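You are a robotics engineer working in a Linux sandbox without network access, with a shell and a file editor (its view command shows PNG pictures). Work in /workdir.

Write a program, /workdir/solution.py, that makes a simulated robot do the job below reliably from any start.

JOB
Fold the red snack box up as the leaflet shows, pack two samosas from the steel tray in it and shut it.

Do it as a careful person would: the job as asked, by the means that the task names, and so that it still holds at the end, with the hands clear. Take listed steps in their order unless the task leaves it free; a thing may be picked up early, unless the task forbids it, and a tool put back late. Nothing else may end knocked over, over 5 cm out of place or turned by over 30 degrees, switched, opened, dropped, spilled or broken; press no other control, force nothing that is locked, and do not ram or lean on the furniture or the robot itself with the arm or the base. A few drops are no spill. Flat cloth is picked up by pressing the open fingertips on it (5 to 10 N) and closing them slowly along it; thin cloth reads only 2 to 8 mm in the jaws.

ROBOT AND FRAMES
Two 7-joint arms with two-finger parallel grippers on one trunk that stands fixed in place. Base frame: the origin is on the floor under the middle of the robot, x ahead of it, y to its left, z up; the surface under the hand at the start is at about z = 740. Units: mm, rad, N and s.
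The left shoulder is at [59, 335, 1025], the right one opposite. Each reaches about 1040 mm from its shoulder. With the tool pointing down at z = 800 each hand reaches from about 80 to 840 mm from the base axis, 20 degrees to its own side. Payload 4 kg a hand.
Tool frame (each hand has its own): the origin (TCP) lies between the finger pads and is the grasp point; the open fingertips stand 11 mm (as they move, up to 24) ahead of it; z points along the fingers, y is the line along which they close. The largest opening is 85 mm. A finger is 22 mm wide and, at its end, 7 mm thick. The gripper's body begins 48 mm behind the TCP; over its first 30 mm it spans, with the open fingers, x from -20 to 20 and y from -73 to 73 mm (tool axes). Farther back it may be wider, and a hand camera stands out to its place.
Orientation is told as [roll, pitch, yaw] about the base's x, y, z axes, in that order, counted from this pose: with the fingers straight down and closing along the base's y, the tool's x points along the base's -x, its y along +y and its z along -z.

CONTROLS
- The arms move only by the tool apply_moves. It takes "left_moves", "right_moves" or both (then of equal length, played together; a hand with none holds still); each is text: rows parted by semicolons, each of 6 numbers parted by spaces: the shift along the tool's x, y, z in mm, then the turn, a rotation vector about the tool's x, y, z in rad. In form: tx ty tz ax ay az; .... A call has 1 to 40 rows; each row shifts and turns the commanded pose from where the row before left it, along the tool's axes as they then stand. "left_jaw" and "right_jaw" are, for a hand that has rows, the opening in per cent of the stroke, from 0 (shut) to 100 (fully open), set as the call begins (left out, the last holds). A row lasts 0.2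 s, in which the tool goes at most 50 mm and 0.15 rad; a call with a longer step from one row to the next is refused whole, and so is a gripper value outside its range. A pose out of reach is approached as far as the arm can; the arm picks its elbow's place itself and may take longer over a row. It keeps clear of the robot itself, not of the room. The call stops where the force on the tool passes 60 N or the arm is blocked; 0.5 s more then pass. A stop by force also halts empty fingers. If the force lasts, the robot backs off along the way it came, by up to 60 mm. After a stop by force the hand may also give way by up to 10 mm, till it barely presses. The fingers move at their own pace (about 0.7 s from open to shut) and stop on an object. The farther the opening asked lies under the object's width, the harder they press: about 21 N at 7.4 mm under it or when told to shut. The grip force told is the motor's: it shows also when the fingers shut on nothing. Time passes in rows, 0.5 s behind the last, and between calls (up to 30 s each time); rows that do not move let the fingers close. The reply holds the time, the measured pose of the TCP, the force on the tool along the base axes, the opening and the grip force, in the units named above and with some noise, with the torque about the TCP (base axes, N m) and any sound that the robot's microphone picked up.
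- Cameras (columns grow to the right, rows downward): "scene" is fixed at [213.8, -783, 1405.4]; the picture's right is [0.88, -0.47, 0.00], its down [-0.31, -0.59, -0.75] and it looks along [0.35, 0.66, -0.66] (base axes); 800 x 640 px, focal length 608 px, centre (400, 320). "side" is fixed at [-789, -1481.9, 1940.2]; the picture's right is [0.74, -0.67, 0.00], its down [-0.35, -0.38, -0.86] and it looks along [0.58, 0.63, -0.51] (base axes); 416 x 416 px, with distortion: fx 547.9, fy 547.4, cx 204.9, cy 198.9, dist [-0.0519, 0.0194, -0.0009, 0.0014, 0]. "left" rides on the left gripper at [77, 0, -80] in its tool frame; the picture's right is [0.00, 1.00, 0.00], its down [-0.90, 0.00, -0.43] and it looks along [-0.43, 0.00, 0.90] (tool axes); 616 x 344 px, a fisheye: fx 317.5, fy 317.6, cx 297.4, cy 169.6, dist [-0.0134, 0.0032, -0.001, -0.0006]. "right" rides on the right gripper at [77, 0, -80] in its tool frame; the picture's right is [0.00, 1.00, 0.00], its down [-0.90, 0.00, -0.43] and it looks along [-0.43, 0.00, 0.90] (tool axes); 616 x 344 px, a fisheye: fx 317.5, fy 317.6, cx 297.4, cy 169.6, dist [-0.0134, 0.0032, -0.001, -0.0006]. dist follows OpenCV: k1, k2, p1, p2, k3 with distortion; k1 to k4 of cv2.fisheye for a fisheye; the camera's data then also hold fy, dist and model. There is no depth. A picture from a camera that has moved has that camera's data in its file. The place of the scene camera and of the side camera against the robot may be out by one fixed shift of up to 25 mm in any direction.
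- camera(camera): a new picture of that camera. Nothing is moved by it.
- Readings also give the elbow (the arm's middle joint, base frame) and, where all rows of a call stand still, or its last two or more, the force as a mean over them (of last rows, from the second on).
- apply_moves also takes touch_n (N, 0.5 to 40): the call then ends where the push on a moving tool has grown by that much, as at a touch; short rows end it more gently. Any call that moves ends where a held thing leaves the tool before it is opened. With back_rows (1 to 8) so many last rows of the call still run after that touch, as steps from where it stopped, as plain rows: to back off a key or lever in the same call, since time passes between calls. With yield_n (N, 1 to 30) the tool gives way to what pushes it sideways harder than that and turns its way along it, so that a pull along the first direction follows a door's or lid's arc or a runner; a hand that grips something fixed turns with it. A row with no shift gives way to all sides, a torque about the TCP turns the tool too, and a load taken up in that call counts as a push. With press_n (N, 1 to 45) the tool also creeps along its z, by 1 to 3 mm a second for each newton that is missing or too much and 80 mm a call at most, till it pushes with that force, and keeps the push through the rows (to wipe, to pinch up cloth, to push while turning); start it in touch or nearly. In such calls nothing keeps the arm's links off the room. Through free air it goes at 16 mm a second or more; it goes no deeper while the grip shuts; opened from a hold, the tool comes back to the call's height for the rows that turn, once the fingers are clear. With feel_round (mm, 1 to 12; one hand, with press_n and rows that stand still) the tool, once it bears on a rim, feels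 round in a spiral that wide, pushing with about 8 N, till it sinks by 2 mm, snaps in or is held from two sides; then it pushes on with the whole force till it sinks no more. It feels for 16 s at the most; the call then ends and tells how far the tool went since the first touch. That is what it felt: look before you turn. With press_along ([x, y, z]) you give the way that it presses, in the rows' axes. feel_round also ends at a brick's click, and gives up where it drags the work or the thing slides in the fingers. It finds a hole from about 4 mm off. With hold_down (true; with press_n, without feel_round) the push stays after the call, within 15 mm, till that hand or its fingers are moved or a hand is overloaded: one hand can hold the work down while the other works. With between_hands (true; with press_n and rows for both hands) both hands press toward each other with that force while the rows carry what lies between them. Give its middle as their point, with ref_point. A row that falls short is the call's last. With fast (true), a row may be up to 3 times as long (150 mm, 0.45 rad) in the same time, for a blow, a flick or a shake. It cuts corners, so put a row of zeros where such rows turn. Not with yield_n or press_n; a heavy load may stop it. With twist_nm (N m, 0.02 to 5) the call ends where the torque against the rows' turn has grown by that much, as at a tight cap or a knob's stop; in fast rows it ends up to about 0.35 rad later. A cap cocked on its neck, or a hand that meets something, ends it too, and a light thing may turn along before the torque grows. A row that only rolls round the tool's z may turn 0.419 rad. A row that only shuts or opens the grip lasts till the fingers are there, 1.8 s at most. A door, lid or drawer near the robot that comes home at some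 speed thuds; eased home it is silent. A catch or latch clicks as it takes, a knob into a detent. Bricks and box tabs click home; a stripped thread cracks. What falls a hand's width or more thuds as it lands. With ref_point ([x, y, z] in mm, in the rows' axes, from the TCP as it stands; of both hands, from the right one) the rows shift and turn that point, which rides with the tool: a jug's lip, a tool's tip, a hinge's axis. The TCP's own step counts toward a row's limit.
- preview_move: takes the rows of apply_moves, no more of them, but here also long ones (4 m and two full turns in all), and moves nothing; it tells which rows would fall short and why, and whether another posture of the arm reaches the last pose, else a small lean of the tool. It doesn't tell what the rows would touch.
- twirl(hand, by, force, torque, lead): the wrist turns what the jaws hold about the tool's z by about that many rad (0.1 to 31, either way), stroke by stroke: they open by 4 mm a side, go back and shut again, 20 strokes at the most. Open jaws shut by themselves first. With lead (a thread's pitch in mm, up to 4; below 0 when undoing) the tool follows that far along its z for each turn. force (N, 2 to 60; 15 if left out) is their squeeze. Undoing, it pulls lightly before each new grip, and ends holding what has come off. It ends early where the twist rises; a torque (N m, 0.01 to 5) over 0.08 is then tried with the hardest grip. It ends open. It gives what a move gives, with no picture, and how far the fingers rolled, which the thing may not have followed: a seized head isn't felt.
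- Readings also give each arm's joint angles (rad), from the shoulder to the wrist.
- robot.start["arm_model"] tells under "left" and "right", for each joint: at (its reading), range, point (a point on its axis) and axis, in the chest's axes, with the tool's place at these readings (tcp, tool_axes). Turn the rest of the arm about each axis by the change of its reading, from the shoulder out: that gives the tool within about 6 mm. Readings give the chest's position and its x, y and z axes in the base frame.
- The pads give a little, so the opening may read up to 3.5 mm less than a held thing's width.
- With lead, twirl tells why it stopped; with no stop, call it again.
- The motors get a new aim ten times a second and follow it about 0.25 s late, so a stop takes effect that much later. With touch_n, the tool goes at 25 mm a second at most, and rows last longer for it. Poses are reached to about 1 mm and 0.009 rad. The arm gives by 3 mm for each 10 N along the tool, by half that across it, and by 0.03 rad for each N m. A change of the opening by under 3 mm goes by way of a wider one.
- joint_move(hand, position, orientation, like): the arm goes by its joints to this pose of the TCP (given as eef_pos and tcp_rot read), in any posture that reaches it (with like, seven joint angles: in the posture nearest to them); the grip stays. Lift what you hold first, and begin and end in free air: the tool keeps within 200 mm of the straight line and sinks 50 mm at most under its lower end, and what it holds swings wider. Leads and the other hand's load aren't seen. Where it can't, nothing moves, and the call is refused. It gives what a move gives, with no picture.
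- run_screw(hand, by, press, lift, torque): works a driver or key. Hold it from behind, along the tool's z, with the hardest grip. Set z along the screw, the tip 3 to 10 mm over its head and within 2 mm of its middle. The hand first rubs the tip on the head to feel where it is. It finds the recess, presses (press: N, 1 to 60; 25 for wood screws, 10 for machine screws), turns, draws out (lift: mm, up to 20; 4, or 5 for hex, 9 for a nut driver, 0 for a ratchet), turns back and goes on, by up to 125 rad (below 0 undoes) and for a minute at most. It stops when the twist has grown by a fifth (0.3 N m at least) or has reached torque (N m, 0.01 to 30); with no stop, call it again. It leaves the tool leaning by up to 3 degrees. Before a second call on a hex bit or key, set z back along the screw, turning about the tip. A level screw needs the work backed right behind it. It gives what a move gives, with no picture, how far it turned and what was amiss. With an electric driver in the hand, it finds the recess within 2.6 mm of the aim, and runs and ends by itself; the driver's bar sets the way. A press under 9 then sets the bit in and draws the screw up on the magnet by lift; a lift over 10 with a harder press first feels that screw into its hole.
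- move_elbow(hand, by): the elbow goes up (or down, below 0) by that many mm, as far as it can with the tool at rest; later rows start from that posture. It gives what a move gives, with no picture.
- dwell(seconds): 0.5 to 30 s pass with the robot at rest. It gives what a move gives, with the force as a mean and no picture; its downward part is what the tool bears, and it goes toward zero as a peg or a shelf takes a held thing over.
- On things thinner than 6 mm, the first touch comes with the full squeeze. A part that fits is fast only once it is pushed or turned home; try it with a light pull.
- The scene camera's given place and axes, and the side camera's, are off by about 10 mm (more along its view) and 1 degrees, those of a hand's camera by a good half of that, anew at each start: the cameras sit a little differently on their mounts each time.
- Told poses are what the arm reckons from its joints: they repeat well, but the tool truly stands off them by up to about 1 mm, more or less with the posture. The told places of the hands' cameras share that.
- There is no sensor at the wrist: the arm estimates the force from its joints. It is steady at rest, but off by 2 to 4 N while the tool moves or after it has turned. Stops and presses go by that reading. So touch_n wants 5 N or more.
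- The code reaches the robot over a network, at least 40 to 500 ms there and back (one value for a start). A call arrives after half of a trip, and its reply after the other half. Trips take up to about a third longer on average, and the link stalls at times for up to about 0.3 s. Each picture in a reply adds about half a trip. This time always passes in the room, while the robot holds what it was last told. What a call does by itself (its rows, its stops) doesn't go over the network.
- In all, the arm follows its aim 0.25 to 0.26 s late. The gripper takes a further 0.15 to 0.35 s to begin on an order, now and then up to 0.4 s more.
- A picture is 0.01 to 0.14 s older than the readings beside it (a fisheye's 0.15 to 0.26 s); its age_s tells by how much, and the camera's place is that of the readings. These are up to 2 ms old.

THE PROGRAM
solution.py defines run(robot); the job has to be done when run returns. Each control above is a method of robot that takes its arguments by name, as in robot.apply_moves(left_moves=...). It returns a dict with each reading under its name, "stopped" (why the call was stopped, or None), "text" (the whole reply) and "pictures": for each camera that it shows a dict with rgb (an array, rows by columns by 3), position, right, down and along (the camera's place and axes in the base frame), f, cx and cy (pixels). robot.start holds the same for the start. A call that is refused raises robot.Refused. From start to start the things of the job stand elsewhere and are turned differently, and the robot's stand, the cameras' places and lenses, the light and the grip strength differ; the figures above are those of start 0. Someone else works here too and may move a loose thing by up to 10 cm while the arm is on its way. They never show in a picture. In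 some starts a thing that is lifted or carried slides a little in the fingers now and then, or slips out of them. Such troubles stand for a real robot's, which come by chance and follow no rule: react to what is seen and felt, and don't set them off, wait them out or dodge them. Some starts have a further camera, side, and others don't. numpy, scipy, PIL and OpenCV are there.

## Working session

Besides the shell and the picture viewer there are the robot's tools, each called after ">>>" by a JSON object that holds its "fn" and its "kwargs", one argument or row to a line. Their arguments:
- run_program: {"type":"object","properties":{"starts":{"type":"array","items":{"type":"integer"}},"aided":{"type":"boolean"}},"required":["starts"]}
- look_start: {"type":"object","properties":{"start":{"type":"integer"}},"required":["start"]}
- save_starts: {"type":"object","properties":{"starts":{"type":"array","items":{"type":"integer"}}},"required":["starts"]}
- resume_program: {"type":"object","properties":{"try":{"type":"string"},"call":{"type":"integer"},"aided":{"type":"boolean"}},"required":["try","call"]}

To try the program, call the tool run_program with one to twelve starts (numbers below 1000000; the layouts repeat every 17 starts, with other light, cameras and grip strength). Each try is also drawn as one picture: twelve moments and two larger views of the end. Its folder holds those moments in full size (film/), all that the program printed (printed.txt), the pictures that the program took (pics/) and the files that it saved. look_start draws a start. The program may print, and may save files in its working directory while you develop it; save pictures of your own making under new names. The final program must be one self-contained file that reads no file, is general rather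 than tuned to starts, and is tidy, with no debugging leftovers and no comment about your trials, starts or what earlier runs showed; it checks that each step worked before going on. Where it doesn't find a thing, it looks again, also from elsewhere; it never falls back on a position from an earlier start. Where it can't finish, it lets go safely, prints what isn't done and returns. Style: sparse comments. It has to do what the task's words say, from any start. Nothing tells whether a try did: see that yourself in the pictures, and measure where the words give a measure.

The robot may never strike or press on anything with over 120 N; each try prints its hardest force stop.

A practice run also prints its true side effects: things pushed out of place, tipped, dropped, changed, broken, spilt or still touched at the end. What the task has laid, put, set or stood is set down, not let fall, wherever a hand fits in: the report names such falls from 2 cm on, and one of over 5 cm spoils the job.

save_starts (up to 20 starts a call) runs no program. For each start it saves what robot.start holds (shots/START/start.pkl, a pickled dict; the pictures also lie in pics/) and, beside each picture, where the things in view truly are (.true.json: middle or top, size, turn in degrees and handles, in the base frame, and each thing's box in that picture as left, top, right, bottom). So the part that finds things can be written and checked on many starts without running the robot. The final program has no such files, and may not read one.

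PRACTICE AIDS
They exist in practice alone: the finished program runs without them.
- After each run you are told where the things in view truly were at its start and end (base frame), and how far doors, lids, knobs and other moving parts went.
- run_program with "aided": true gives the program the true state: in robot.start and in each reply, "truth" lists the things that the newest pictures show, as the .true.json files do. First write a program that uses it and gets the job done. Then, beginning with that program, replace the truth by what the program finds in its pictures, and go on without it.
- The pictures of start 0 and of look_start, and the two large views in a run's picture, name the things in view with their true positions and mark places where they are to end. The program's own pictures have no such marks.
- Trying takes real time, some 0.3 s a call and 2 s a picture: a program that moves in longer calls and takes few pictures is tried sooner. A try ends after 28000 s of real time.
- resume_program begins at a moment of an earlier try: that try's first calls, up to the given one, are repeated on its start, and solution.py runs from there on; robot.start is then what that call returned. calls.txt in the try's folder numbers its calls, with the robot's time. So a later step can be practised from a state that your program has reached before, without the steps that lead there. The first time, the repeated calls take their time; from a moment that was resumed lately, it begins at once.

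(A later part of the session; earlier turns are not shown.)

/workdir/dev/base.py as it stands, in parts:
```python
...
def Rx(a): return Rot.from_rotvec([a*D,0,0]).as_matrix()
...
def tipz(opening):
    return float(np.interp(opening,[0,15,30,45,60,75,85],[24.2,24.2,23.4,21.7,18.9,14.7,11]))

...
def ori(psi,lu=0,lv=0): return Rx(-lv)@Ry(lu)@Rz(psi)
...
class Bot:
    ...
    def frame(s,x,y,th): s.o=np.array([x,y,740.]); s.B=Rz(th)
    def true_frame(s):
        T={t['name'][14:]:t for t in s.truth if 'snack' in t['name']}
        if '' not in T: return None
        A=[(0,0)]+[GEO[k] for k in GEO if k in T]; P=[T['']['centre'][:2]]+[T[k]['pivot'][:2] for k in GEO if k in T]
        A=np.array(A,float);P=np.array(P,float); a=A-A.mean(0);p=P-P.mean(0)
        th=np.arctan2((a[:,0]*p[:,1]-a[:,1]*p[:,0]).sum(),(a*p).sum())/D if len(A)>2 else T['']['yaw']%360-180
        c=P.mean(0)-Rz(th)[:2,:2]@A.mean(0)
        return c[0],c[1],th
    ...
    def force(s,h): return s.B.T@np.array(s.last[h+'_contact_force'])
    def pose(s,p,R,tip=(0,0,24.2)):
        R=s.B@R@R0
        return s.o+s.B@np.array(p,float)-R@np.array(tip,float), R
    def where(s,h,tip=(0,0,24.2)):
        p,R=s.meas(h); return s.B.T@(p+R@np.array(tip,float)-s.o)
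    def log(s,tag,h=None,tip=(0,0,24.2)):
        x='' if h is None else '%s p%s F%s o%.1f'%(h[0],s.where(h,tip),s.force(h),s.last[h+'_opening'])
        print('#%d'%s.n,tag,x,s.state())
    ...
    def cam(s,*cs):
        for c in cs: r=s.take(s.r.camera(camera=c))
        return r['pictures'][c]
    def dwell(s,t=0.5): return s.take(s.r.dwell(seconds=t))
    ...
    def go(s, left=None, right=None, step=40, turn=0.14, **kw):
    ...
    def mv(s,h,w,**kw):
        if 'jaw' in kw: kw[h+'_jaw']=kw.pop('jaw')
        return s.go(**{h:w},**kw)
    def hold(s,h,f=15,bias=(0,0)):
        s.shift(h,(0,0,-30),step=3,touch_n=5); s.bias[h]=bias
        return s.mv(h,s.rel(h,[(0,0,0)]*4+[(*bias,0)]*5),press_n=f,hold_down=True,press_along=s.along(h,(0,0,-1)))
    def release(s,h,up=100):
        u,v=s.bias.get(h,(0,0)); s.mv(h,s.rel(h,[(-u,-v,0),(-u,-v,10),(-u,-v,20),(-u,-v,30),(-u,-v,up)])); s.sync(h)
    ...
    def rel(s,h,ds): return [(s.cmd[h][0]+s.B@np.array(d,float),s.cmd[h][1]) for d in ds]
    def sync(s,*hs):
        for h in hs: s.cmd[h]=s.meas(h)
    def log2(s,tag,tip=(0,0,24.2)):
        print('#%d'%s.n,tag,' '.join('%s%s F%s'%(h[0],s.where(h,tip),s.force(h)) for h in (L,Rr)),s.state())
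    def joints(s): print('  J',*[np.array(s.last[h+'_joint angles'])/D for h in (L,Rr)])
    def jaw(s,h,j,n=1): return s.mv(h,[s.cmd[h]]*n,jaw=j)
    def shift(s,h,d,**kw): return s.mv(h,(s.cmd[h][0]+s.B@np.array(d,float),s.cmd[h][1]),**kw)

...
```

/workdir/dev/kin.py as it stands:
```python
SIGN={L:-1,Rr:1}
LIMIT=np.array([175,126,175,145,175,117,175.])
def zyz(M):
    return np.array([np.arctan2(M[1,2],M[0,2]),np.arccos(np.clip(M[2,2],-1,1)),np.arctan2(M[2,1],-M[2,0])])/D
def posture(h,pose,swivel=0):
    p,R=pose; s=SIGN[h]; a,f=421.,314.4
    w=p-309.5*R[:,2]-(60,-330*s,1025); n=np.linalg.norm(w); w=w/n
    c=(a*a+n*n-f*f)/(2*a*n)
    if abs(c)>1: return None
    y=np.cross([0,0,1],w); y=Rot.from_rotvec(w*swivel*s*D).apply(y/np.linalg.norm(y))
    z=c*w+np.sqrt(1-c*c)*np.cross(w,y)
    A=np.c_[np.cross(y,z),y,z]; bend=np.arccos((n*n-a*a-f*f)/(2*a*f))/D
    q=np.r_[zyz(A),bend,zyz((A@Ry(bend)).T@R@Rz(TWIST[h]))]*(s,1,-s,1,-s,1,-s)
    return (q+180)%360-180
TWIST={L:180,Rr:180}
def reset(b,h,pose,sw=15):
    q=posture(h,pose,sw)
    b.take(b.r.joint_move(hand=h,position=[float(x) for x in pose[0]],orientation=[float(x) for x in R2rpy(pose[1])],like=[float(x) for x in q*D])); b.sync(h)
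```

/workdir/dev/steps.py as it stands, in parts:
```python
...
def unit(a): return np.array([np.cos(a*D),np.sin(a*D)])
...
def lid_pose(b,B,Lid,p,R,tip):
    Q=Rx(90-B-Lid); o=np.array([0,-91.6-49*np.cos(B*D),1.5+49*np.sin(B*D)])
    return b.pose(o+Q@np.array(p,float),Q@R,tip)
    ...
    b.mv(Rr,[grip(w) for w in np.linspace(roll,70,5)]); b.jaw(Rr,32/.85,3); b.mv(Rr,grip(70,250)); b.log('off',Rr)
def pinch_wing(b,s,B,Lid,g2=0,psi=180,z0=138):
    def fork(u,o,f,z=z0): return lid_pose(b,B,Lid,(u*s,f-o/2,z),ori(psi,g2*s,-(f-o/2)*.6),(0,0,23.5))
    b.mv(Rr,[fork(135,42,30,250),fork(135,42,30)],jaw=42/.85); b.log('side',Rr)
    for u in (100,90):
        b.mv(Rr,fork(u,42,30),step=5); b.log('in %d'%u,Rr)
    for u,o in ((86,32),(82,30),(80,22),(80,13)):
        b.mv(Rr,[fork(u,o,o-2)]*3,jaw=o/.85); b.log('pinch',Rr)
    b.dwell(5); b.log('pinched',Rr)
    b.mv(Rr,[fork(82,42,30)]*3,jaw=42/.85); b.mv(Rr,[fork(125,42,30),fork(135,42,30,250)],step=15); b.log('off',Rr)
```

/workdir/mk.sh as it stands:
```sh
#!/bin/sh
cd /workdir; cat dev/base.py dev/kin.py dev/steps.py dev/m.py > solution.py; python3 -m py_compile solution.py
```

View /workdir/pics/o.png

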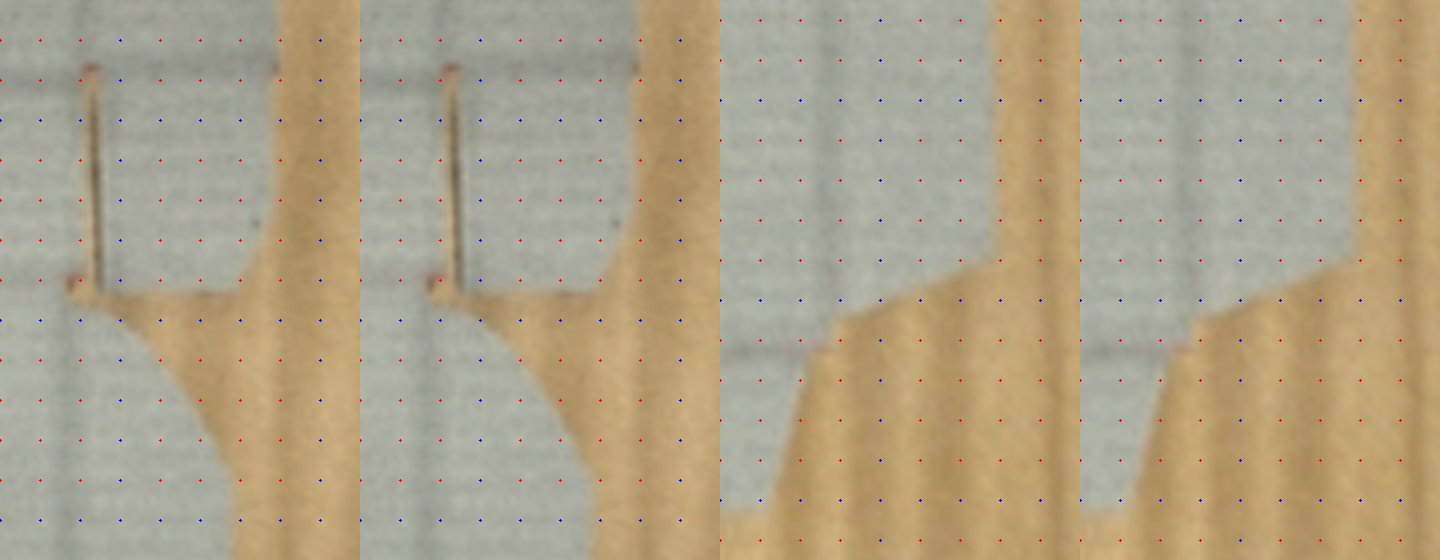

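```bash
cd /workdir; python3 - <<'EOF'
s=open('/workdir/dev/steps.py').read()
s=s[:s.index('def pinch_wing')]+'''def pinch_wing(b,s,B,Lid,g2=0,psi=180,z0=140):
    def fork(u,o,f,z=z0): return lid_pose(b,B,Lid,(u*s,f-o/2,z),ori(psi,g2*s,-(f-o/2)*.6),(0,0,23.5))
    b.mv(Rr,[fork(135,42,30,250),fork(135,42,30)],jaw=42/.85)
    b.mv(Rr,fork(78,42,30),step=6); b.log('in',Rr)
    b.mv(Rr,[fork(78,o,f) for o,f in ((42,30),(30,24),(20,17),(9,8))],jaw=9/.85); b.log('pinch',Rr)
    b.dwell(5); b.log('pinched',Rr)
    b.mv(Rr,[fork(80,42,30)]*3,jaw=42/.85); b.mv(Rr,[fork(125,42,30),fork(135,42,30,250)],step=15); b.log('off',Rr)
def roll_flap(b,B,Lid,T=95,back=34):
    def grip(k,t,z=9): return lid_pose(b,B-k*back/2,Lid-k*back/2,np.array([20,0,172.6])+Rx(-t)@(0,0,z),Rx(-t)@ori(180,-10),(0,0,24.2))
    b.mv(Rr,[grip(0,0,80)],jaw=60); b.sync(Rr); b.mv(Rr,grip(0,0)); b.jaw(Rr,0,4); b.log('grip',Rr)
    b.mv(Rr,[grip(k,T*k) for k in np.linspace(0,1,10)[1:]],turn=0.1); b.log('rolled',Rr); b.joints()
    b.dwell(4); b.cam('scene'); b.log('held',Rr)
    b.mv(Rr,[grip(k,t) for k,t in ((1,80),(1,68),(1,56),(.7,56),(.4,56),(.2,56))]); b.log('back',Rr)
    b.jaw(Rr,50,3); b.mv(Rr,grip(.2,56,90)); b.log('off',Rr)
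'''
open('/workdir/dev/steps.py','w').write(s)
EOF
cat > dev/m.py <<'EOF'
def main(robot):
    b=Bot(robot); b.frame(413,-45.6,2.0); b.cam('scene'); b.frame(*b.true_frame()); b.only='B Lid Wf Wn Tk'
    pinch_wing(b,-1,44.3,32); b.cam('scene'); b.frame(*b.true_frame())
    pinch_wing(b,1,44.3,31); b.cam('scene'); b.frame(*b.true_frame())
    b.release(L,40); RL=ori(180,-10,35); b.mv(L,[b.pose((0,25,30),RL),b.pose((0,25,14),RL)]); b.hold(L,25,(0,4)); b.sync(Rr)
    b.cam('scene'); b.frame(*b.true_frame()); b.log('hold',L)
    roll_flap(b,44.3,29); b.cam('scene','left'); b.log('end',Rr)
EOF
./mk.sh
```

```text
(no output)
```

>>> {"fn": "resume_program", "kwargs": {
  "try": "047_start14",
  "call": 139,
  "aided": true
}}

```text
start 14: the program ran to its end; ended at 391 s after 31 calls; force stops 0; side effects: snack box roll is still touched; picture: runs/049_start14/film.png
truly, at the start (base frame, mm): red snack box middle [411.0, -46.0, 741.0], turned -178.0 degrees; samosa middle [455.0, 287.0, 753.0], turned -8.0 degrees; red snack box inside top [411.0, -48.0, 743.0], turned -178.0 degrees; samosa middle [484.0, 365.0, 753.0], turned 152.0 degrees; steel tray middle [471.0, 327.0, 745.0], turned -20.0 degrees; red snack box left back ear middle [536.0, -157.0, 741.0], turned to 0.0 degrees (shut 90.0, open 0.0); red baby t-shirt middle [723.0, 417.0, 760.0], its own corners (two of the hem, then the upper outer ends) [[679.0, 438.0, 741.0], [711.0, 435.0, 742.0], [661.0, 448.0, 743.0], [754.0, 363.0, 741.0]], the middle of its top edge [730.0, 486.0, 742.0], 28% lying open; red snack box left side middle [533.0, -42.0, 741.0], turned to 0.0 degrees (shut 90.0, open 0.0); leaflet middle [742.0, -67.0, 873.0], turned -87.0 degrees; red snack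 box back wall middle [415.0, -162.0, 741.0], turned to -0.0 degrees (shut 90.0, open 0.0); red snack box left lid wing middle [530.0, -273.0, 741.0], turned to 0.0 degrees (shut 90.0, open 0.0); red snack box lid middle [419.0, -273.0, 741.0], turned to 0.0 degrees (shut 90.0, open 0.0); red snack box left front ear middle [528.0, 76.0, 741.0], turned to -0.0 degrees (shut 90.0, open 0.0); red snack box right back ear middle [294.0, -165.0, 741.0], turned to 0.0 degrees (shut 90.0, open 0.0); red snack box front wall middle [408.0, 70.0, 741.0], turned to -0.0 degrees (shut 90.0, open 0.0); red snack box inner wall middle [406.0, 126.0, 741.0], turned to 0.0 degrees (shut 90.0, open 0.0)
truly, at the end (base frame, mm): red snack box middle [415.0, -39.0, 742.0], turned -177.0 degrees; samosa middle [455.0, 287.0, 753.0], turned -8.0 degrees; red snack box inside top [415.0, -41.0, 743.0], turned -177.0 degrees; samosa middle [484.0, 365.0, 753.0], turned 152.0 degrees; red snack box inner wall middle [412.0, 46.0, 766.0], turned to 87.7 degrees (shut 90.0, open 0.0); red snack box wall top middle [411.0, 49.0, 790.0], turned to 91.9 degrees (shut 90.0, open 0.0); red snack box front wall middle [411.0, 53.0, 766.0], turned to 89.4 degrees (shut 90.0, open 0.0); red snack box left front ear middle [479.0, 52.0, 766.0], turned to 89.6 degrees (shut 90.0, open 0.0); red snack box right front ear middle [344.0, 46.0, 766.0], turned to 89.6 degrees (shut 90.0, open 0.0); red snack box lid flap middle [424.0, -228.0, 949.0], turned to 52.8 degrees (shut 90.0, open 0.0); red snack box left side middle [512.0, -35.0, 766.0], turned to 89.4 degrees (shut 90.0, open 0.0); red snack box right side middle [319.0, -44.0, 766.0], turned to 89.4 degrees (shut 90.0, open 0.0); red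 snack box left back ear middle [489.0, -124.0, 767.0], turned to 89.7 degrees (shut 90.0, open 0.0); red snack box right back ear middle [350.0, -130.0, 767.0], turned to 89.8 degrees (shut 90.0, open 0.0); red snack box back wall middle [420.0, -150.0, 757.0], turned to 37.8 degrees (shut 90.0, open 0.0); red snack box lid middle [423.0, -204.0, 852.0], turned to 28.8 degrees (shut 90.0, open 0.0)
truly, parts that move: red snack box left back ear turns from 90 (shut) to 0 (open) degrees: 0 at the start, 0 to 89.9 on the way, 89.7 at the end; red snack box left side turns from 90 (shut) to 0 (open) degrees: 0 at the start, 0 to 89.4 on the way, 89.4 at the end; red snack box back wall turns from 90 (shut) to 0 (open) degrees: -0 at the start, -0 to 46.2 on the way, 37.8 at the end; red snack box left lid wing turns from 90 (shut) to 0 (open) degrees: 0 at the start, 0 to 164.5 on the way, 97.3 at the end; red snack box lid turns from 90 (shut) to 0 (open) degrees: 0 at the start, 0 to 35.9 on the way, 28.8 at the end; red snack box left front ear turns from 90 (shut) to 0 (open) degrees: -0 at the start, -0 to 89.6 on the way, 89.6 at the end; red snack box right back ear turns from 90 (shut) to 0 (open) degrees: 0 at the start, 0 to 90 on the way, 89.8 at the end; red snack box front wall turns from 90 (shut) to 0 (open) degrees: -0 at the start, -0 to 90 on the way, 89.4 at the end
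#3 in r p[ -83.6 -150.8  172. ] F[-12.2  -0.4   2.6] o42.0 B=41.7 Lid=35.9 Wf=68.3 Wn=121 | box 1.6 -0.9 0.9 z0 t0
#4 pinch r p[ -81.6 -158.3  171.8] F[-8.9 -2.   2.3] o5.9 B=44.7 Lid=32.6 Wf=68.2 Wn=172 Tk=-3.9 | box 2.1 -1.1 1.2 z0 t0
#5 pinched r p[ -79.9 -158.5  172.2] F[-6.2 -2.3  0.3] o5.9 B=45.9 Lid=31 Wf=68.2 Wn=172 Tk=-3.4 | box 3.2 -0.6 1.4 z0 t0
#7 off r p[-134.8 -178.1  280.7] F[ 0.5 -1.5 -2.2] o42.0 B=45.1 Lid=30.8 Wf=68.2 Wn=101.5 Tk=-1.3 | box 3.2 -0.6 1.4 z0 t0
#10 in r p[  83.2 -155.9  172.3] F[12.9 -0.7 -2.3] o42.0 B=45.2 Lid=30.4 Wf=122.5 Wn=101.5 Tk=-1.6 | box -1.1 -0.7 -0.8 z0 t0
#11 pinch r p[  81.3 -160.7  171.9] F[ 9.4 -0.5 -0.3] o8.4 B=45.6 Lid=30.1 Wf=164.5 Wn=101.5 Tk=-3.1 | box -1.7 -1.3 -1.1 z0 t0
#12 pinched r p[  80.1 -160.9  172. ] F[ 7.1 -1.9  0.8] o8.4 B=45.7 Lid=30.2 Wf=164.5 Wn=101.5 Tk=-3 | box -2.3 -1.4 -1.4 z0 t0
#14 off r p[ 134.9 -182.6  278. ] F[-0.8  0.3 -2.9] o41.6 B=44.2 Lid=31.5 Wf=97.4 Wn=101.5 Tk=-1 | box -2.1 -1.5 -1.4 z0 t0
#20 hold l p[ 4.4 16.5 25. ] F[-0.6 -2.2 24.2] o0.0 B=40.4 Lid=29.6 Wf=97.4 Tk=-1 | box 0.0 0.0 0.0 z1 t0
#23 grip r p[  19.8 -177.9  210. ] F[-0.8 -1.  -2.1] o2.8 B=42.9 Lid=30.2 Wf=97.3 | box 0.0 0.6 0.0 z1 t1
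#24 rolled r p[  19.8 -261.5  139.4] F[ 1.7  1.  -1.5] o2.8 Lid=19.4 Wf=97.3 Wn=101.4 Tk=92.6 | box -0.4 0.4 -0.3 z1 t0
  J [ -0.1  51.  -44.2 126.  -30.9 -16.7   2.6] [ 23.4  35.7 -21.3 111.5  54.7  72.7 -72. ]
#26 held r p[  19.3 -261.4  139.6] F[ 0.8  0.7 -1.7] o2.8 Lid=19.6 Wf=97.3 Wn=101.4 Tk=92.7 | box -0.7 0.5 -0.4 z1 t0
#27 back r p[  19.3 -192.5  199.6] F[ 1.4 -2.4 -2. ] o3.1 B=38 Lid=28.6 Wf=97.3 Tk=55.2 | box -0.6 0.4 -0.3 z1 t0
#29 off r p[  19.7 -149.2  268.2] F[ 1.1 -0.8 -2.7] o42.7 B=37.8 Lid=28.8 Wf=97.3 Tk=52.8 | box -0.8 0.4 -0.5 z1 t0
#31 end r p[  19.7 -149.2  268.2] F[ 1.1 -0.8 -2.7] o42.7 B=37.8 Lid=28.8 Tk=52.8 | box -0.8 0.4 -0.5 z1 t0
```

```bash
cd /workdir; tail -3 runs/049_start14/calls.txt; cat >> dev/steps.py <<'EOF'
def lid_point(B,Lid,s,f=-1.5,T=0,d=0):
    e=180-B-Lid; n=unit(e-T+90)
    return np.array([-91.6,1.5])+49*unit(180-B)+s*unit(e)+d*unit(e-T)-f*n
def lower_lid(b,B,Lid):
    RL=ori(180,0,45); tl=(0,7,24.2)
    b.mv(L,[b.pose((0,120,100),RL,tl),b.pose((0,110,30),RL,tl),b.pose((0,93.5,30),RL,tl)],step=20)
    R=ori(90,0,-35); tip=(-11,0,24.2)
    def at(B,Lid,gap=0): return b.pose((0,*lid_point(B,Lid,100,-1.5-gap)),R,tip)
    b.mv(Rr,[b.pose((0,-200,320),ori(180,0,0)),b.pose((0,-260,300),R),at(B,Lid,35)],jaw=0); b.sync(L,Rr); b.joints()
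    for B,Lid in ((B,Lid),(55,32),(70,36),(85,40),(91,47),(91,57)):
        b.mv(Rr,at(B,Lid),step=12); b.log('%d %d'%(B,Lid),Rr,tip)
    b.cam('scene'); b.log2('down')
    b.shift(L,(0,40,10)); b.dwell(2); b.cam('scene'); b.log2('free')
EOF
cat > dev/m.py <<'EOF'
def main(robot):
    b=Bot(robot); b.frame(413,-45.6,2.0); b.cam('scene'); b.frame(*b.true_frame()); b.only='B Lid Wf Wn Tk'
    b.release(L,80); b.cam('scene'); b.frame(*b.true_frame()); b.log('start')
    lower_lid(b,38,29)
EOF
./mk.sh
```

```text
168 390.8 s apply_moves
169 390.9 s camera
170 391.0 s camera
```

>>> {"fn": "resume_program", "kwargs": {
  "try": "049_start14",
  "call": 168,
  "aided": true
}}

```text
start 14: the program ran to its end; ended at 413 s after 15 calls; force stops 0; side effects: snack box lid is still touched; picture: runs/050_start14/film.png
truly, at the start (base frame, mm): red snack box middle [411.0, -46.0, 741.0], turned -178.0 degrees; samosa middle [455.0, 287.0, 753.0], turned -8.0 degrees; red snack box inside top [411.0, -48.0, 743.0], turned -178.0 degrees; samosa middle [484.0, 365.0, 753.0], turned 152.0 degrees; steel tray middle [471.0, 327.0, 745.0], turned -20.0 degrees; red snack box left back ear middle [536.0, -157.0, 741.0], turned to 0.0 degrees (shut 90.0, open 0.0); red baby t-shirt middle [723.0, 417.0, 760.0], its own corners (two of the hem, then the upper outer ends) [[679.0, 438.0, 741.0], [711.0, 435.0, 742.0], [661.0, 448.0, 743.0], [754.0, 363.0, 741.0]], the middle of its top edge [730.0, 486.0, 742.0], 28% lying open; red snack box left side middle [533.0, -42.0, 741.0], turned to 0.0 degrees (shut 90.0, open 0.0); leaflet middle [742.0, -67.0, 873.0], turned -87.0 degrees; red snack box back wall middle [415.0, -162.0, 741.0], turned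 to -0.0 degrees (shut 90.0, open 0.0); red snack box left lid wing middle [530.0, -273.0, 741.0], turned to 0.0 degrees (shut 90.0, open 0.0); red snack box lid middle [419.0, -273.0, 741.0], turned to 0.0 degrees (shut 90.0, open 0.0); red snack box left front ear middle [528.0, 76.0, 741.0], turned to -0.0 degrees (shut 90.0, open 0.0); red snack box right back ear middle [294.0, -165.0, 741.0], turned to 0.0 degrees (shut 90.0, open 0.0); red snack box front wall middle [408.0, 70.0, 741.0], turned to -0.0 degrees (shut 90.0, open 0.0); red snack box inner wall middle [406.0, 126.0, 741.0], turned to 0.0 degrees (shut 90.0, open 0.0)
truly, at the end (base frame, mm): red snack box middle [414.0, -34.0, 741.0], turned -177.0 degrees; samosa middle [455.0, 287.0, 753.0], turned -8.0 degrees; red snack box inside top [414.0, -36.0, 743.0], turned -177.0 degrees; samosa middle [484.0, 365.0, 753.0], turned 152.0 degrees; red snack box lid middle [415.0, -55.0, 835.0], turned to 63.8 degrees (shut 90.0, open 0.0); red snack box wall top middle [410.0, 55.0, 790.0], turned to 91.7 degrees (shut 90.0, open 0.0); red snack box front wall middle [410.0, 58.0, 766.0], turned to 89.4 degrees (shut 90.0, open 0.0); red snack box inner wall middle [410.0, 51.0, 766.0], turned to 87.5 degrees (shut 90.0, open 0.0); red snack box right front ear middle [342.0, 51.0, 766.0], turned to 89.6 degrees (shut 90.0, open 0.0); red snack box left lid wing middle [504.0, -38.0, 820.0], turned to 97.3 degrees (shut 90.0, open 0.0); red snack box right lid wing middle [326.0, -47.0, 820.0], turned to 101.4 degrees (shut 90.0, open 0.0); red snack box lid flap middle [411.0, 38.0, 871.0], turned to 52.6 degrees (shut 90.0, open 0.0); red snack box back wall middle [418.0, -127.0, 766.0], turned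 to 85.4 degrees (shut 90.0, open 0.0); red snack box left back ear middle [487.0, -119.0, 766.0], turned to 89.7 degrees (shut 90.0, open 0.0); red snack box right back ear middle [349.0, -125.0, 766.0], turned to 89.8 degrees (shut 90.0, open 0.0); red snack box left side middle [510.0, -29.0, 766.0], turned to 89.4 degrees (shut 90.0, open 0.0)
truly, parts that move: red snack box left back ear turns from 90 (shut) to 0 (open) degrees: 0 at the start, 0 to 89.9 on the way, 89.7 at the end; red snack box left side turns from 90 (shut) to 0 (open) degrees: 0 at the start, 0 to 89.4 on the way, 89.4 at the end; red snack box back wall turns from 90 (shut) to 0 (open) degrees: -0 at the start, -0 to 85.4 on the way, 85.4 at the end; red snack box left lid wing turns from 90 (shut) to 0 (open) degrees: 0 at the start, 0 to 164.5 on the way, 97.3 at the end; red snack box lid turns from 90 (shut) to 0 (open) degrees: 0 at the start, 0 to 64 on the way, 63.8 at the end; red snack box left front ear turns from 90 (shut) to 0 (open) degrees: -0 at the start, -0 to -0 on the way, -0 at the end; red snack box right back ear turns from 90 (shut) to 0 (open) degrees: 0 at the start, 0 to 90 on the way, 89.8 at the end; red snack box front wall turns from 90 (shut) to 0 (open) degrees: -0 at the start, -0 to 90 on the way, 89.4 at the end
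#3 start  B=33.8 Lid=28.5 Wf=97.3 Tk=52.7 | box 0.0 0.0 0.0 z0 t0
  J [-30.1  63.3 -51.9 126.  -16.9   1.4  15.4] [-28.7  33.1 -17.2 116.  -33.4  47.6 -47.7]
#6 38 29 r p[   0.3 -171.2  122.7] F[-2.1 -1.1 -1.4] o0.0 B=37.8 Lid=28.9 Wf=97.3 Wn=101.4 Tk=52.7 | box 0.0 0.0 0.0 z0 t0
#7 55 32 r p[   0.6 -126.6  141.6] F[-3.4  0.2 -1.7] o0.0 B=51.5 Lid=35.9 Wf=97.3 Wn=101.4 Tk=52.6 | box 0.1 1.6 -0.2 z0 t0
#8 70 36 r p[  0.5 -82.3 144.3] F[-1.2 -1.3 -1. ] o0.0 B=64 Lid=43 Wf=97.3 Wn=101.4 Tk=52.6 | box -0.1 1.6 -0.2 z0 t0
#9 85 40 r p[  0.8 -40.4 132.8] F[-1.5  1.4  1.2] o0.0 B=76 Lid=50.8 Wf=97.3 Wn=101.4 Tk=52.6 | box -0.0 1.8 -0.0 z0 t0
#10 91 47 r p[  1.  -18.6 118.5] F[-2.3 -0.9  0.9] o0.0 B=81.8 Lid=57.5 Wf=97.3 Wn=101.4 Tk=52.6 | box -0.0 1.6 -0.2 z0 t0
#11 91 57 r p[  1.3  -7.8 105.1] F[0.  0.7 2.6] o0.0 B=85.1 Lid=64 Wf=97.3 Wn=101.4 Tk=52.6 | box -0.1 1.1 -0.1 z0 t0
#12 down l[ 0.1 97.9 24.3] F[ 0.5  0.6 -1.7] r[  1.3 -16.9  98.8] F[0.  0.7 2.6] B=85.4 Lid=63.8 Wf=97.3 Wn=101.4 Tk=52.6 | box -0.1 1.1 -0.1 z0 t0
#15 free l[  0.5 137.7  34.7] F[-0.5  0.  -1.6] r[  0.4 -17.1  98.2] F[-0.5  0.4  3.2] B=85.4 Lid=63.8 Wf=97.3 Wn=101.4 Tk=52.6 | box -0.0 1.8 -0.0 z0 t0
```

```bash
cd /workdir; tail -3 runs/050_start14/calls.txt; cat >> dev/steps.py <<'EOF'
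def tuck(b,B=86):
    RL=ori(180,0,20); tl=(0,7,24.2); R=ori(90,0,-35); tip=(-11,0,24.2)
    def at(Lid,T,gap=0,dv=0): return b.pose((0,*(lid_point(B,Lid,172.6,-1.5-gap,T,28)+(dv,0))),RL,tl)
    b.mv(L,[b.pose((0,160,170),RL,tl),at(64,53,25),at(64,53),at(67,54)],step=15); b.log('on',L,tl)
    b.mv(Rr,[b.pose((0,-30,130),R,tip),b.pose((0,-125,90),R,tip),b.pose((0,-115,40),R,tip),b.pose((0,-95,40),R,tip)],step=20); b.log('back',Rr,tip)
    for Lid,T,dv in ((67,65,-3),(68,78,-6),(70,90,-9),(72,100,-11),(76,101,-11),(80,99,-11)):
        b.mv(L,at(Lid,T,0,dv),step=4); b.log('%d %d r%s'%(Lid,T,b.where(Rr,tip)),L,tl)
    b.cam('scene'); b.log('in',L,tl)
    b.mv(L,b.rel(L,[(0,8,0),(0,16,0),(0,24,2)]),step=4); b.dwell(2); b.cam('scene'); b.log('free',L,tl)
EOF
cat > dev/m.py <<'EOF'
def main(robot):
    b=Bot(robot); b.frame(413,-45.6,2.0); b.cam('scene'); b.frame(*b.true_frame()); b.only='B Lid Tk'
    tuck(b)
EOF
./mk.sh
```

```text
181 410.5 s apply_moves
182 413.1 s dwell
183 413.1 s camera
```

>>> {"fn": "resume_program", "kwargs": {
  "try": "050_start14",
  "call": 182,
  "aided": true
}}

```text
start 14: the program ran to its end; ended at 432 s after 13 calls; force stops 0; side effects: snack box back is still touched; snack box flap is still touched; picture: runs/051_start14/film.png
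truly, at the start (base frame, mm): red snack box middle [411.0, -46.0, 741.0], turned -178.0 degrees; samosa middle [455.0, 287.0, 753.0], turned -8.0 degrees; red snack box inside top [411.0, -48.0, 743.0], turned -178.0 degrees; samosa middle [484.0, 365.0, 753.0], turned 152.0 degrees; steel tray middle [471.0, 327.0, 745.0], turned -20.0 degrees; red snack box left back ear middle [536.0, -157.0, 741.0], turned to 0.0 degrees (shut 90.0, open 0.0); red baby t-shirt middle [723.0, 417.0, 760.0], its own corners (two of the hem, then the upper outer ends) [[679.0, 438.0, 741.0], [711.0, 435.0, 742.0], [661.0, 448.0, 743.0], [754.0, 363.0, 741.0]], the middle of its top edge [730.0, 486.0, 742.0], 28% lying open; red snack box left side middle [533.0, -42.0, 741.0], turned to 0.0 degrees (shut 90.0, open 0.0); leaflet middle [742.0, -67.0, 873.0], turned -87.0 degrees; red snack box back wall middle [415.0, -162.0, 741.0], turned to -0.0 degrees (shut 90.0, open 0.0); red snack box left lid wing middle [530.0, -273.0, 741.0], turned to 0.0 degrees (shut 90.0, open 0.0); red snack box lid middle [419.0, -273.0, 741.0], turned to 0.0 degrees (shut 90.0, open 0.0); red snack box left front ear middle [528.0, 76.0, 741.0], turned to -0.0 degrees (shut 90.0, open 0.0); red snack box right back ear middle [294.0, -165.0, 741.0], turned to 0.0 degrees (shut 90.0, open 0.0); red snack box front wall middle [408.0, 70.0, 741.0], turned to -0.0 degrees (shut 90.0, open 0.0); red snack box inner wall middle [406.0, 126.0, 741.0], turned to 0.0 degrees (shut 90.0, open 0.0)
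truly, at the end (base frame, mm): red snack box middle [413.0, -33.0, 741.0], turned -177.0 degrees; red snack box inside top [413.0, -35.0, 743.0], turned -177.0 degrees; red snack box lid flap middle [409.0, 44.0, 831.0], turned to 81.6 degrees (shut 90.0, open 0.0); red snack box back wall middle [418.0, -126.0, 766.0], turned to 85.6 degrees (shut 90.0, open 0.0); red snack box wall top middle [408.0, 55.0, 790.0], turned to 91.6 degrees (shut 90.0, open 0.0); red snack box front wall middle [408.0, 59.0, 766.0], turned to 89.4 degrees (shut 90.0, open 0.0); red snack box inner wall middle [408.0, 52.0, 766.0], turned to 87.5 degrees (shut 90.0, open 0.0); red snack box left back ear middle [487.0, -118.0, 766.0], turned to 89.3 degrees (shut 90.0, open 0.0); red snack box right back ear middle [349.0, -125.0, 766.0], turned to 89.3 degrees (shut 90.0, open 0.0); red snack box left front ear middle [476.0, 59.0, 766.0], turned to 89.6 degrees (shut 90.0, open 0.0); red snack box right front ear middle [341.0, 52.0, 766.0], turned to 89.6 degrees (shut 90.0, open 0.0); red snack box lid middle [414.0, -47.0, 820.0], turned to 74.7 degrees (shut 90.0, open 0.0); red snack box left lid wing middle [503.0, -32.0, 803.0], turned to 97.0 degrees (shut 90.0, open 0.0); red snack box right lid wing middle [325.0, -42.0, 803.0], turned to 101.1 degrees (shut 90.0, open 0.0); red snack box left side middle [510.0, -28.0, 766.0], turned to 89.4 degrees (shut 90.0, open 0.0); red snack box right side middle [316.0, -38.0, 766.0], turned to 89.4 degrees (shut 90.0, open 0.0)
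truly, parts that move: red snack box left back ear turns from 90 (shut) to 0 (open) degrees: 0 at the start, 0 to 89.7 on the way, 89.3 at the end; red snack box left side turns from 90 (shut) to 0 (open) degrees: 0 at the start, 0 to 89.4 on the way, 89.4 at the end; red snack box back wall turns from 90 (shut) to 0 (open) degrees: -0 at the start, -0 to 85.6 on the way, 85.6 at the end; red snack box left lid wing turns from 90 (shut) to 0 (open) degrees: 0 at the start, 0 to 97.3 on the way, 97 at the end; red snack box lid turns from 90 (shut) to 0 (open) degrees: 0 at the start, 0 to 75 on the way, 74.7 at the end; red snack box left front ear turns from 90 (shut) to 0 (open) degrees: -0 at the start, -0 to 89.6 on the way, 89.6 at the end; red snack box right back ear turns from 90 (shut) to 0 (open) degrees: 0 at the start, 0 to 89.8 on the way, 89.3 at the end; red snack box front wall turns from 90 (shut) to 0 (open) degrees: -0 at the start, -0 to 89.4 on the way, 89.4 at the end
#2 on l p[ -0.5  84.  117.4] F[-0.4  0.2  0.9] o0.0 B=85 Lid=67.1 Tk=55.1 | box -0.2 -1.0 0.1 z0 t0
#3 back r p[  0.2 -94.6  38.9] F[-1.2 -1.2 -1.3] o0.0 B=84.7 Lid=66 Tk=60.4 | box -0.3 1.2 0.1 z1 t0
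#4 67 65 r[  0.2 -95.6  39.7] l p[  0.3  78.7 113.1] F[-0.1  2.7  0.3] o0.0 B=83.7 Lid=66.5 Tk=72.9 | box 0.1 1.2 0.0 z0 t0
#5 68 78 r[  0.3 -95.6  39.7] l p[  0.2  72.6 105.9] F[-0.2  4.  -0.3] o0.0 B=83.8 Lid=66.9 Tk=87.6 | box 0.1 1.2 0.0 z0 t0
#6 70 90 r[  0.2 -95.8  39.7] l p[-0.2 67.3 96.3] F[-0.5  4.4  1.5] o0.0 B=84.2 Lid=68.6 Tk=102.4 | box -0.4 0.8 0.3 z0 t0
#7 72 100 r[  0.6 -96.1  39.8] l p[-0.  62.7 89.1] F[0.3 5.3 1.6] o0.0 B=84.5 Lid=70.5 Tk=116.8 | box -0.2 0.0 0.1 z0 t0
#8 76 101 r[  0.7 -95.8  39.9] l p[-1.1 64.  76.5] F[0.3 2.9 0.6] o0.0 B=85 Lid=72.3 Tk=117.9 | box -0.6 0.0 0.6 z0 t0
#9 80 99 r[  0.7 -95.6  39.9] l p[-0.4 66.  64.7] F[-0.6  4.5  0.5] o0.0 B=85.4 Lid=75 Tk=117.1 | box -0.6 -0.2 0.5 z0 t0
#10 in l p[-0.4 66.  64.7] F[-0.6  4.5  0.5] o0.0 B=85.4 Lid=75 Tk=117.1 | box -0.6 -0.2 0.5 z0 t0
#13 free l p[-0.4 89.6 66.9] F[0.2 0.5 0.3] o0.0 B=85.6 Lid=74.7 Tk=81.6 | box -0.8 0.6 0.5 z0 t0
```

```bash
cd /workdir; python3 - <<'EOF'
s=open('/workdir/dev/steps.py').read()
s=s[:s.index('def tuck')]+'''def tuck(b,B=86):
    RL=ori(180,0,20); tl=(0,7,24.2); R=ori(90,0,-35); tip=(-11,0,24.2)
    def at(Lid,T,gap=0,d=26): return b.pose((0,*lid_point(B,Lid,172.6,-1.5-gap,T,d)),RL,tl)
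    def top(Lid,B=B): return b.pose((0,*lid_point(B,Lid,90,1)),R,tip)
    b.mv(L,[b.pose((0,160,170),RL,tl),at(64,53,25),at(64,53)],step=15); b.log('on',L,tl)
    for Lid,T in ((67,70),(72,90),(76,98),(80,96),(83,94)):
        b.go(left=at(Lid,T),right=top(Lid),step=4); b.log('%d %d r%s F%s'%(Lid,T,b.where(Rr,tip),b.force(Rr)),L,tl)
    b.cam('scene'); b.log('in',L,tl)
    b.mv(L,b.rel(L,[(0,8,0),(0,16,2),(0,40,20)]),step=6); b.log('free',L,tl)
    for Lid,B in ((86,87),(89,88),(92,89),(95,90)):
        b.mv(Rr,top(Lid,B),step=3); b.log('%d'%Lid,Rr,tip)
    b.dwell(6); b.log('held',Rr,tip)
    b.shift(Rr,(0,0,15),step=3); b.shift(Rr,(0,-100,100)); b.cam('scene'); b.log('off'); b.dwell(20); b.cam('scene','left'); b.log('later')
'''
open('/workdir/dev/steps.py','w').write(s)
EOF
./mk.sh
```

```text
(no output)
```

>>> {"fn": "resume_program", "kwargs": {
  "try": "050_start14",
  "call": 182,
  "aided": true
}}

```text
start 14: the program ran to its end; ended at 463 s after 20 calls; force stops 0; side effects: none; picture: runs/052_start14/film.png
truly, at the start (base frame, mm): red snack box middle [411.0, -46.0, 741.0], turned -178.0 degrees; samosa middle [455.0, 287.0, 753.0], turned -8.0 degrees; red snack box inside top [411.0, -48.0, 743.0], turned -178.0 degrees; samosa middle [484.0, 365.0, 753.0], turned 152.0 degrees; steel tray middle [471.0, 327.0, 745.0], turned -20.0 degrees; red snack box left back ear middle [536.0, -157.0, 741.0], turned to 0.0 degrees (shut 90.0, open 0.0); red baby t-shirt middle [723.0, 417.0, 760.0], its own corners (two of the hem, then the upper outer ends) [[679.0, 438.0, 741.0], [711.0, 435.0, 742.0], [661.0, 448.0, 743.0], [754.0, 363.0, 741.0]], the middle of its top edge [730.0, 486.0, 742.0], 28% lying open; red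 snack box left side middle [533.0, -42.0, 741.0], turned to 0.0 degrees (shut 90.0, open 0.0); leaflet middle [742.0, -67.0, 873.0], turned -87.0 degrees; red snack box back wall middle [415.0, -162.0, 741.0], turned to -0.0 degrees (shut 90.0, open 0.0); red snack box left lid wing middle [530.0, -273.0, 741.0], turned to 0.0 degrees (shut 90.0, open 0.0); red snack box lid middle [419.0, -273.0, 741.0], turned to 0.0 degrees (shut 90.0, open 0.0); red snack box left front ear middle [528.0, 76.0, 741.0], turned to -0.0 degrees (shut 90.0, open 0.0); red snack box right back ear middle [294.0, -165.0, 741.0], turned to 0.0 degrees (shut 90.0, open 0.0); red snack box front wall middle [408.0, 70.0, 741.0], turned to -0.0 degrees (shut 90.0, open 0.0); red snack box inner wall middle [406.0, 126.0, 741.0], turned to 0.0 degrees (shut 90.0, open 0.0)
truly, at the end (base frame, mm): red snack box middle [414.0, -39.0, 741.0], turned -177.0 degrees; samosa middle [455.0, 287.0, 753.0], turned -8.0 degrees; red snack box inside top [414.0, -41.0, 743.0], turned -177.0 degrees; samosa middle [484.0, 365.0, 753.0], turned 152.0 degrees; red snack box lid middle [419.0, -132.0, 862.0], turned to 57.3 degrees (shut 90.0, open 0.0); red snack box wall top middle [410.0, 49.0, 790.0], turned to 91.6 degrees (shut 90.0, open 0.0); red snack box lid flap middle [418.0, -109.0, 963.0], turned to -31.5 degrees (shut 90.0, open 0.0); red snack box front wall middle [410.0, 53.0, 766.0], turned to 89.4 degrees (shut 90.0, open 0.0); red snack box inner wall middle [410.0, 45.0, 766.0], turned to 87.5 degrees (shut 90.0, open 0.0); red snack box right lid wing middle [330.0, -118.0, 859.0], turned to 101.3 degrees (shut 90.0, open 0.0); red snack box right front ear middle [342.0, 46.0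, 766.0], turned to 89.6 degrees (shut 90.0, open 0.0); red snack box left lid wing middle [508.0, -109.0, 859.0], turned to 97.3 degrees (shut 90.0, open 0.0); red snack box back wall middle [420.0, -146.0, 761.0], turned to 51.8 degrees (shut 90.0, open 0.0); red snack box right back ear middle [350.0, -131.0, 766.0], turned to 88.7 degrees (shut 90.0, open 0.0); red snack box left back ear middle [488.0, -124.0, 766.0], turned to 88.3 degrees (shut 90.0, open 0.0); red snack box left side middle [511.0, -34.0, 766.0], turned to 89.6 degrees (shut 90.0, open 0.0)
truly, parts that move: red snack box left back ear turns from 90 (shut) to 0 (open) degrees: 0 at the start, 0 to 93.4 on the way, 88.3 at the end; red snack box left side turns from 90 (shut) to 0 (open) degrees: 0 at the start, 0 to 89.6 on the way, 89.6 at the end; red snack box back wall turns from 90 (shut) to 0 (open) degrees: -0 at the start, -0 to 90.6 on the way, 51.8 at the end; red snack box left lid wing turns from 90 (shut) to 0 (open) degrees: 0 at the start, 0 to 98.2 on the way, 97.3 at the end; red snack box lid turns from 90 (shut) to 0 (open) degrees: 0 at the start, 0 to 94.2 on the way, 57.3 at the end; red snack box left front ear turns from 90 (shut) to 0 (open) degrees: -0 at the start, -0 to -0 on the way, -0 at the end; red snack box right back ear turns from 90 (shut) to 0 (open) degrees: 0 at the start, 0 to 93.4 on the way, 88.7 at the end; red snack box front wall turns from 90 (shut) to 0 (open) degrees: -0 at the start, -0 to 89.4 on the way, 89.4 at the end
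#2 on l p[ -0.1  78.7 127.8] F[-2.   1.   0.2] o0.0 B=85 Lid=64.6 Tk=54.1 | box -0.0 -0.2 -0.2 z0 t0
#3 67 70 r[  1.1 -14.8  91.3] F[-0.   1.6  1.9] l p[  0.1  78.6 111.9] F[ 1.   0.8 -0.7] o0.0 B=86.2 Lid=70.3 Tk=52.7 | box -0.0 -0.8 0.0 z0 t0
#4 72 90 r[  0.5 -11.5  83.3] F[-0.6  0.5  1.2] l p[ 0.2 76.9 91.8] F[-1.   0.4  0.3] o0.0 B=87.3 Lid=77.1 Tk=52.8 | box 0.3 -3.0 0.0 z0 t0
#5 76 98 r[ 1.2 -9.4 77.9] F[-2.5  1.1  1.5] l p[-0.1 74.9 78.6] F[-0.7  1.9 -0.4] o0.0 B=87.7 Lid=81.6 Tk=52.8 | box 0.3 -6.0 0.1 z0 t0
#6 80 96 r[ 0.5 -7.2 71.7] F[-3.1  0.2  3.1] l p[-0.3 77.6 65.8] F[-1.3  1.2 -1.6] o0.0 B=89.7 Lid=84.3 Tk=52.7 | box 0.3 -6.0 0.1 z0 t0
#7 83 94 r[ 0.4 -6.6 68.6] F[-3.1 -0.4  6.2] l p[ 0.  79.7 58.1] F[-1.1  0.6  1.3] o0.0 B=90.4 Lid=86.1 Tk=39.9 | box 0.3 -6.0 0.1 z0 t0
#8 in l p[ 0.  79.7 58.1] F[-1.1  0.6  1.3] o0.0 B=90.4 Lid=86.1 Tk=39.8 | box 0.3 -6.0 0.1 z0 t0
#9 free l p[ -0.6 119.3  78. ] F[ 0.4 -0.5 -1.7] o0.0 B=90.5 Lid=86 Tk=39.7 | box 0.3 -6.0 0.1 z0 t0
#10 86 r p[ 0.4 -6.2 66.3] F[-4.5 -2.7 16.2] o0.0 B=90.5 Lid=87.3 Tk=24.4 | box 0.3 -6.0 0.1 z0 t0
#11 89 r p[ 0.7 -6.  64.6] F[-6.1 -6.6 27.8] o0.0 B=90.5 Lid=88.5 | box 0.5 -6.0 0.1 z0 t0
#12 92 r p[ 0.7 -5.7 64.5] F[-6.2 -8.3 39.1] o0.0 B=90.6 Lid=88.5 Tk=-1.7 | box 0.5 -5.8 0.1 z0 t0
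#13 95 r p[ 0.7 -5.7 63.6] F[ -8.2 -10.5  53.3] o0.0 B=90.6 Lid=89.2 Tk=-35.2 | box 0.5 -5.8 0.1 z0 t0
#14 held r p[ 1.5 -6.  60. ] F[ -5.4 -10.7  46.2] o0.0 B=88.9 Lid=93.8 Tk=-74.3 | box 1.4 -4.7 0.3 z0 t0
#17 off  B=51.8 Lid=57.3 Tk=-31.5 | box 0.3 -5.6 0.3 z0 t0
#20 later  B=51.8 Lid=57.3 Tk=-31.5 | box 0.4 -5.6 0.3 z0 t0
```

```bash
cd /workdir; python3 - <<'EOF'
s=open('/workdir/dev/steps.py').read()
s=s[:s.index('def tuck')]+'''def tuck(b,B=86):
    o=33; RL=ori(180,0,32); tl=(0,-o/2,tipz(o)); R=ori(90,0,-35); tip=(-11,0,24.2)
    def at(Lid,T,d,gap=0,dv=0): return b.pose((0,*(lid_point(B,Lid,172.6,-1.5-gap,T,d)+(dv,0))),RL,tl)
    b.mv(L,[b.pose((0,160,170),RL,tl),at(64,53,24,25),at(64,53,24),at(67,54,24)],step=15,jaw=o/.85); b.log('on',L,tl)
    b.mv(Rr,[b.pose((0,-30,130),R,tip),b.pose((0,-125,90),R,tip),b.pose((0,-115,40),R,tip),b.pose((0,-95,40),R,tip)],step=20); b.log('back',Rr,tip)
    for Lid,T,d in ((67,75,24),(69,95,23),(74,102,22),(79,100,22),(84,96,22)):
        b.mv(L,at(Lid,T,d,0,-2),step=4); b.log('%d %d r%s'%(Lid,T,b.where(Rr,tip)),L,tl)
    b.cam('scene'); b.log('in',L,tl)
    def top(v,h,o,lean): return b.pose((0,v,h),ori(180,0,lean),(0,o/2,tipz(o)))
    v,h=b.where(L,(0,o/2,tipz(o)))[1:]; h-=1
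    b.mv(L,[top(v,h,33+k*7,32-k*6) for k in range(1,5)],jaw=61/.85); b.log('open',L,(0,30.5,tipz(61)))
    for h in (66,58,52,49):
        b.mv(L,top(v+1,h,61,8),step=3); b.log('%d'%h,L,(0,30.5,tipz(61)))
    b.dwell(6); b.log('held',L)
    b.shift(L,(0,0,15),step=3); b.shift(L,(0,100,100)); b.cam('scene'); b.log('off'); b.shift(Rr,(0,-100,100)); b.dwell(20); b.cam('scene','left'); b.log('later')
'''
open('/workdir/dev/steps.py','w').write(s)
EOF
./mk.sh
```

```text
(no output)
```

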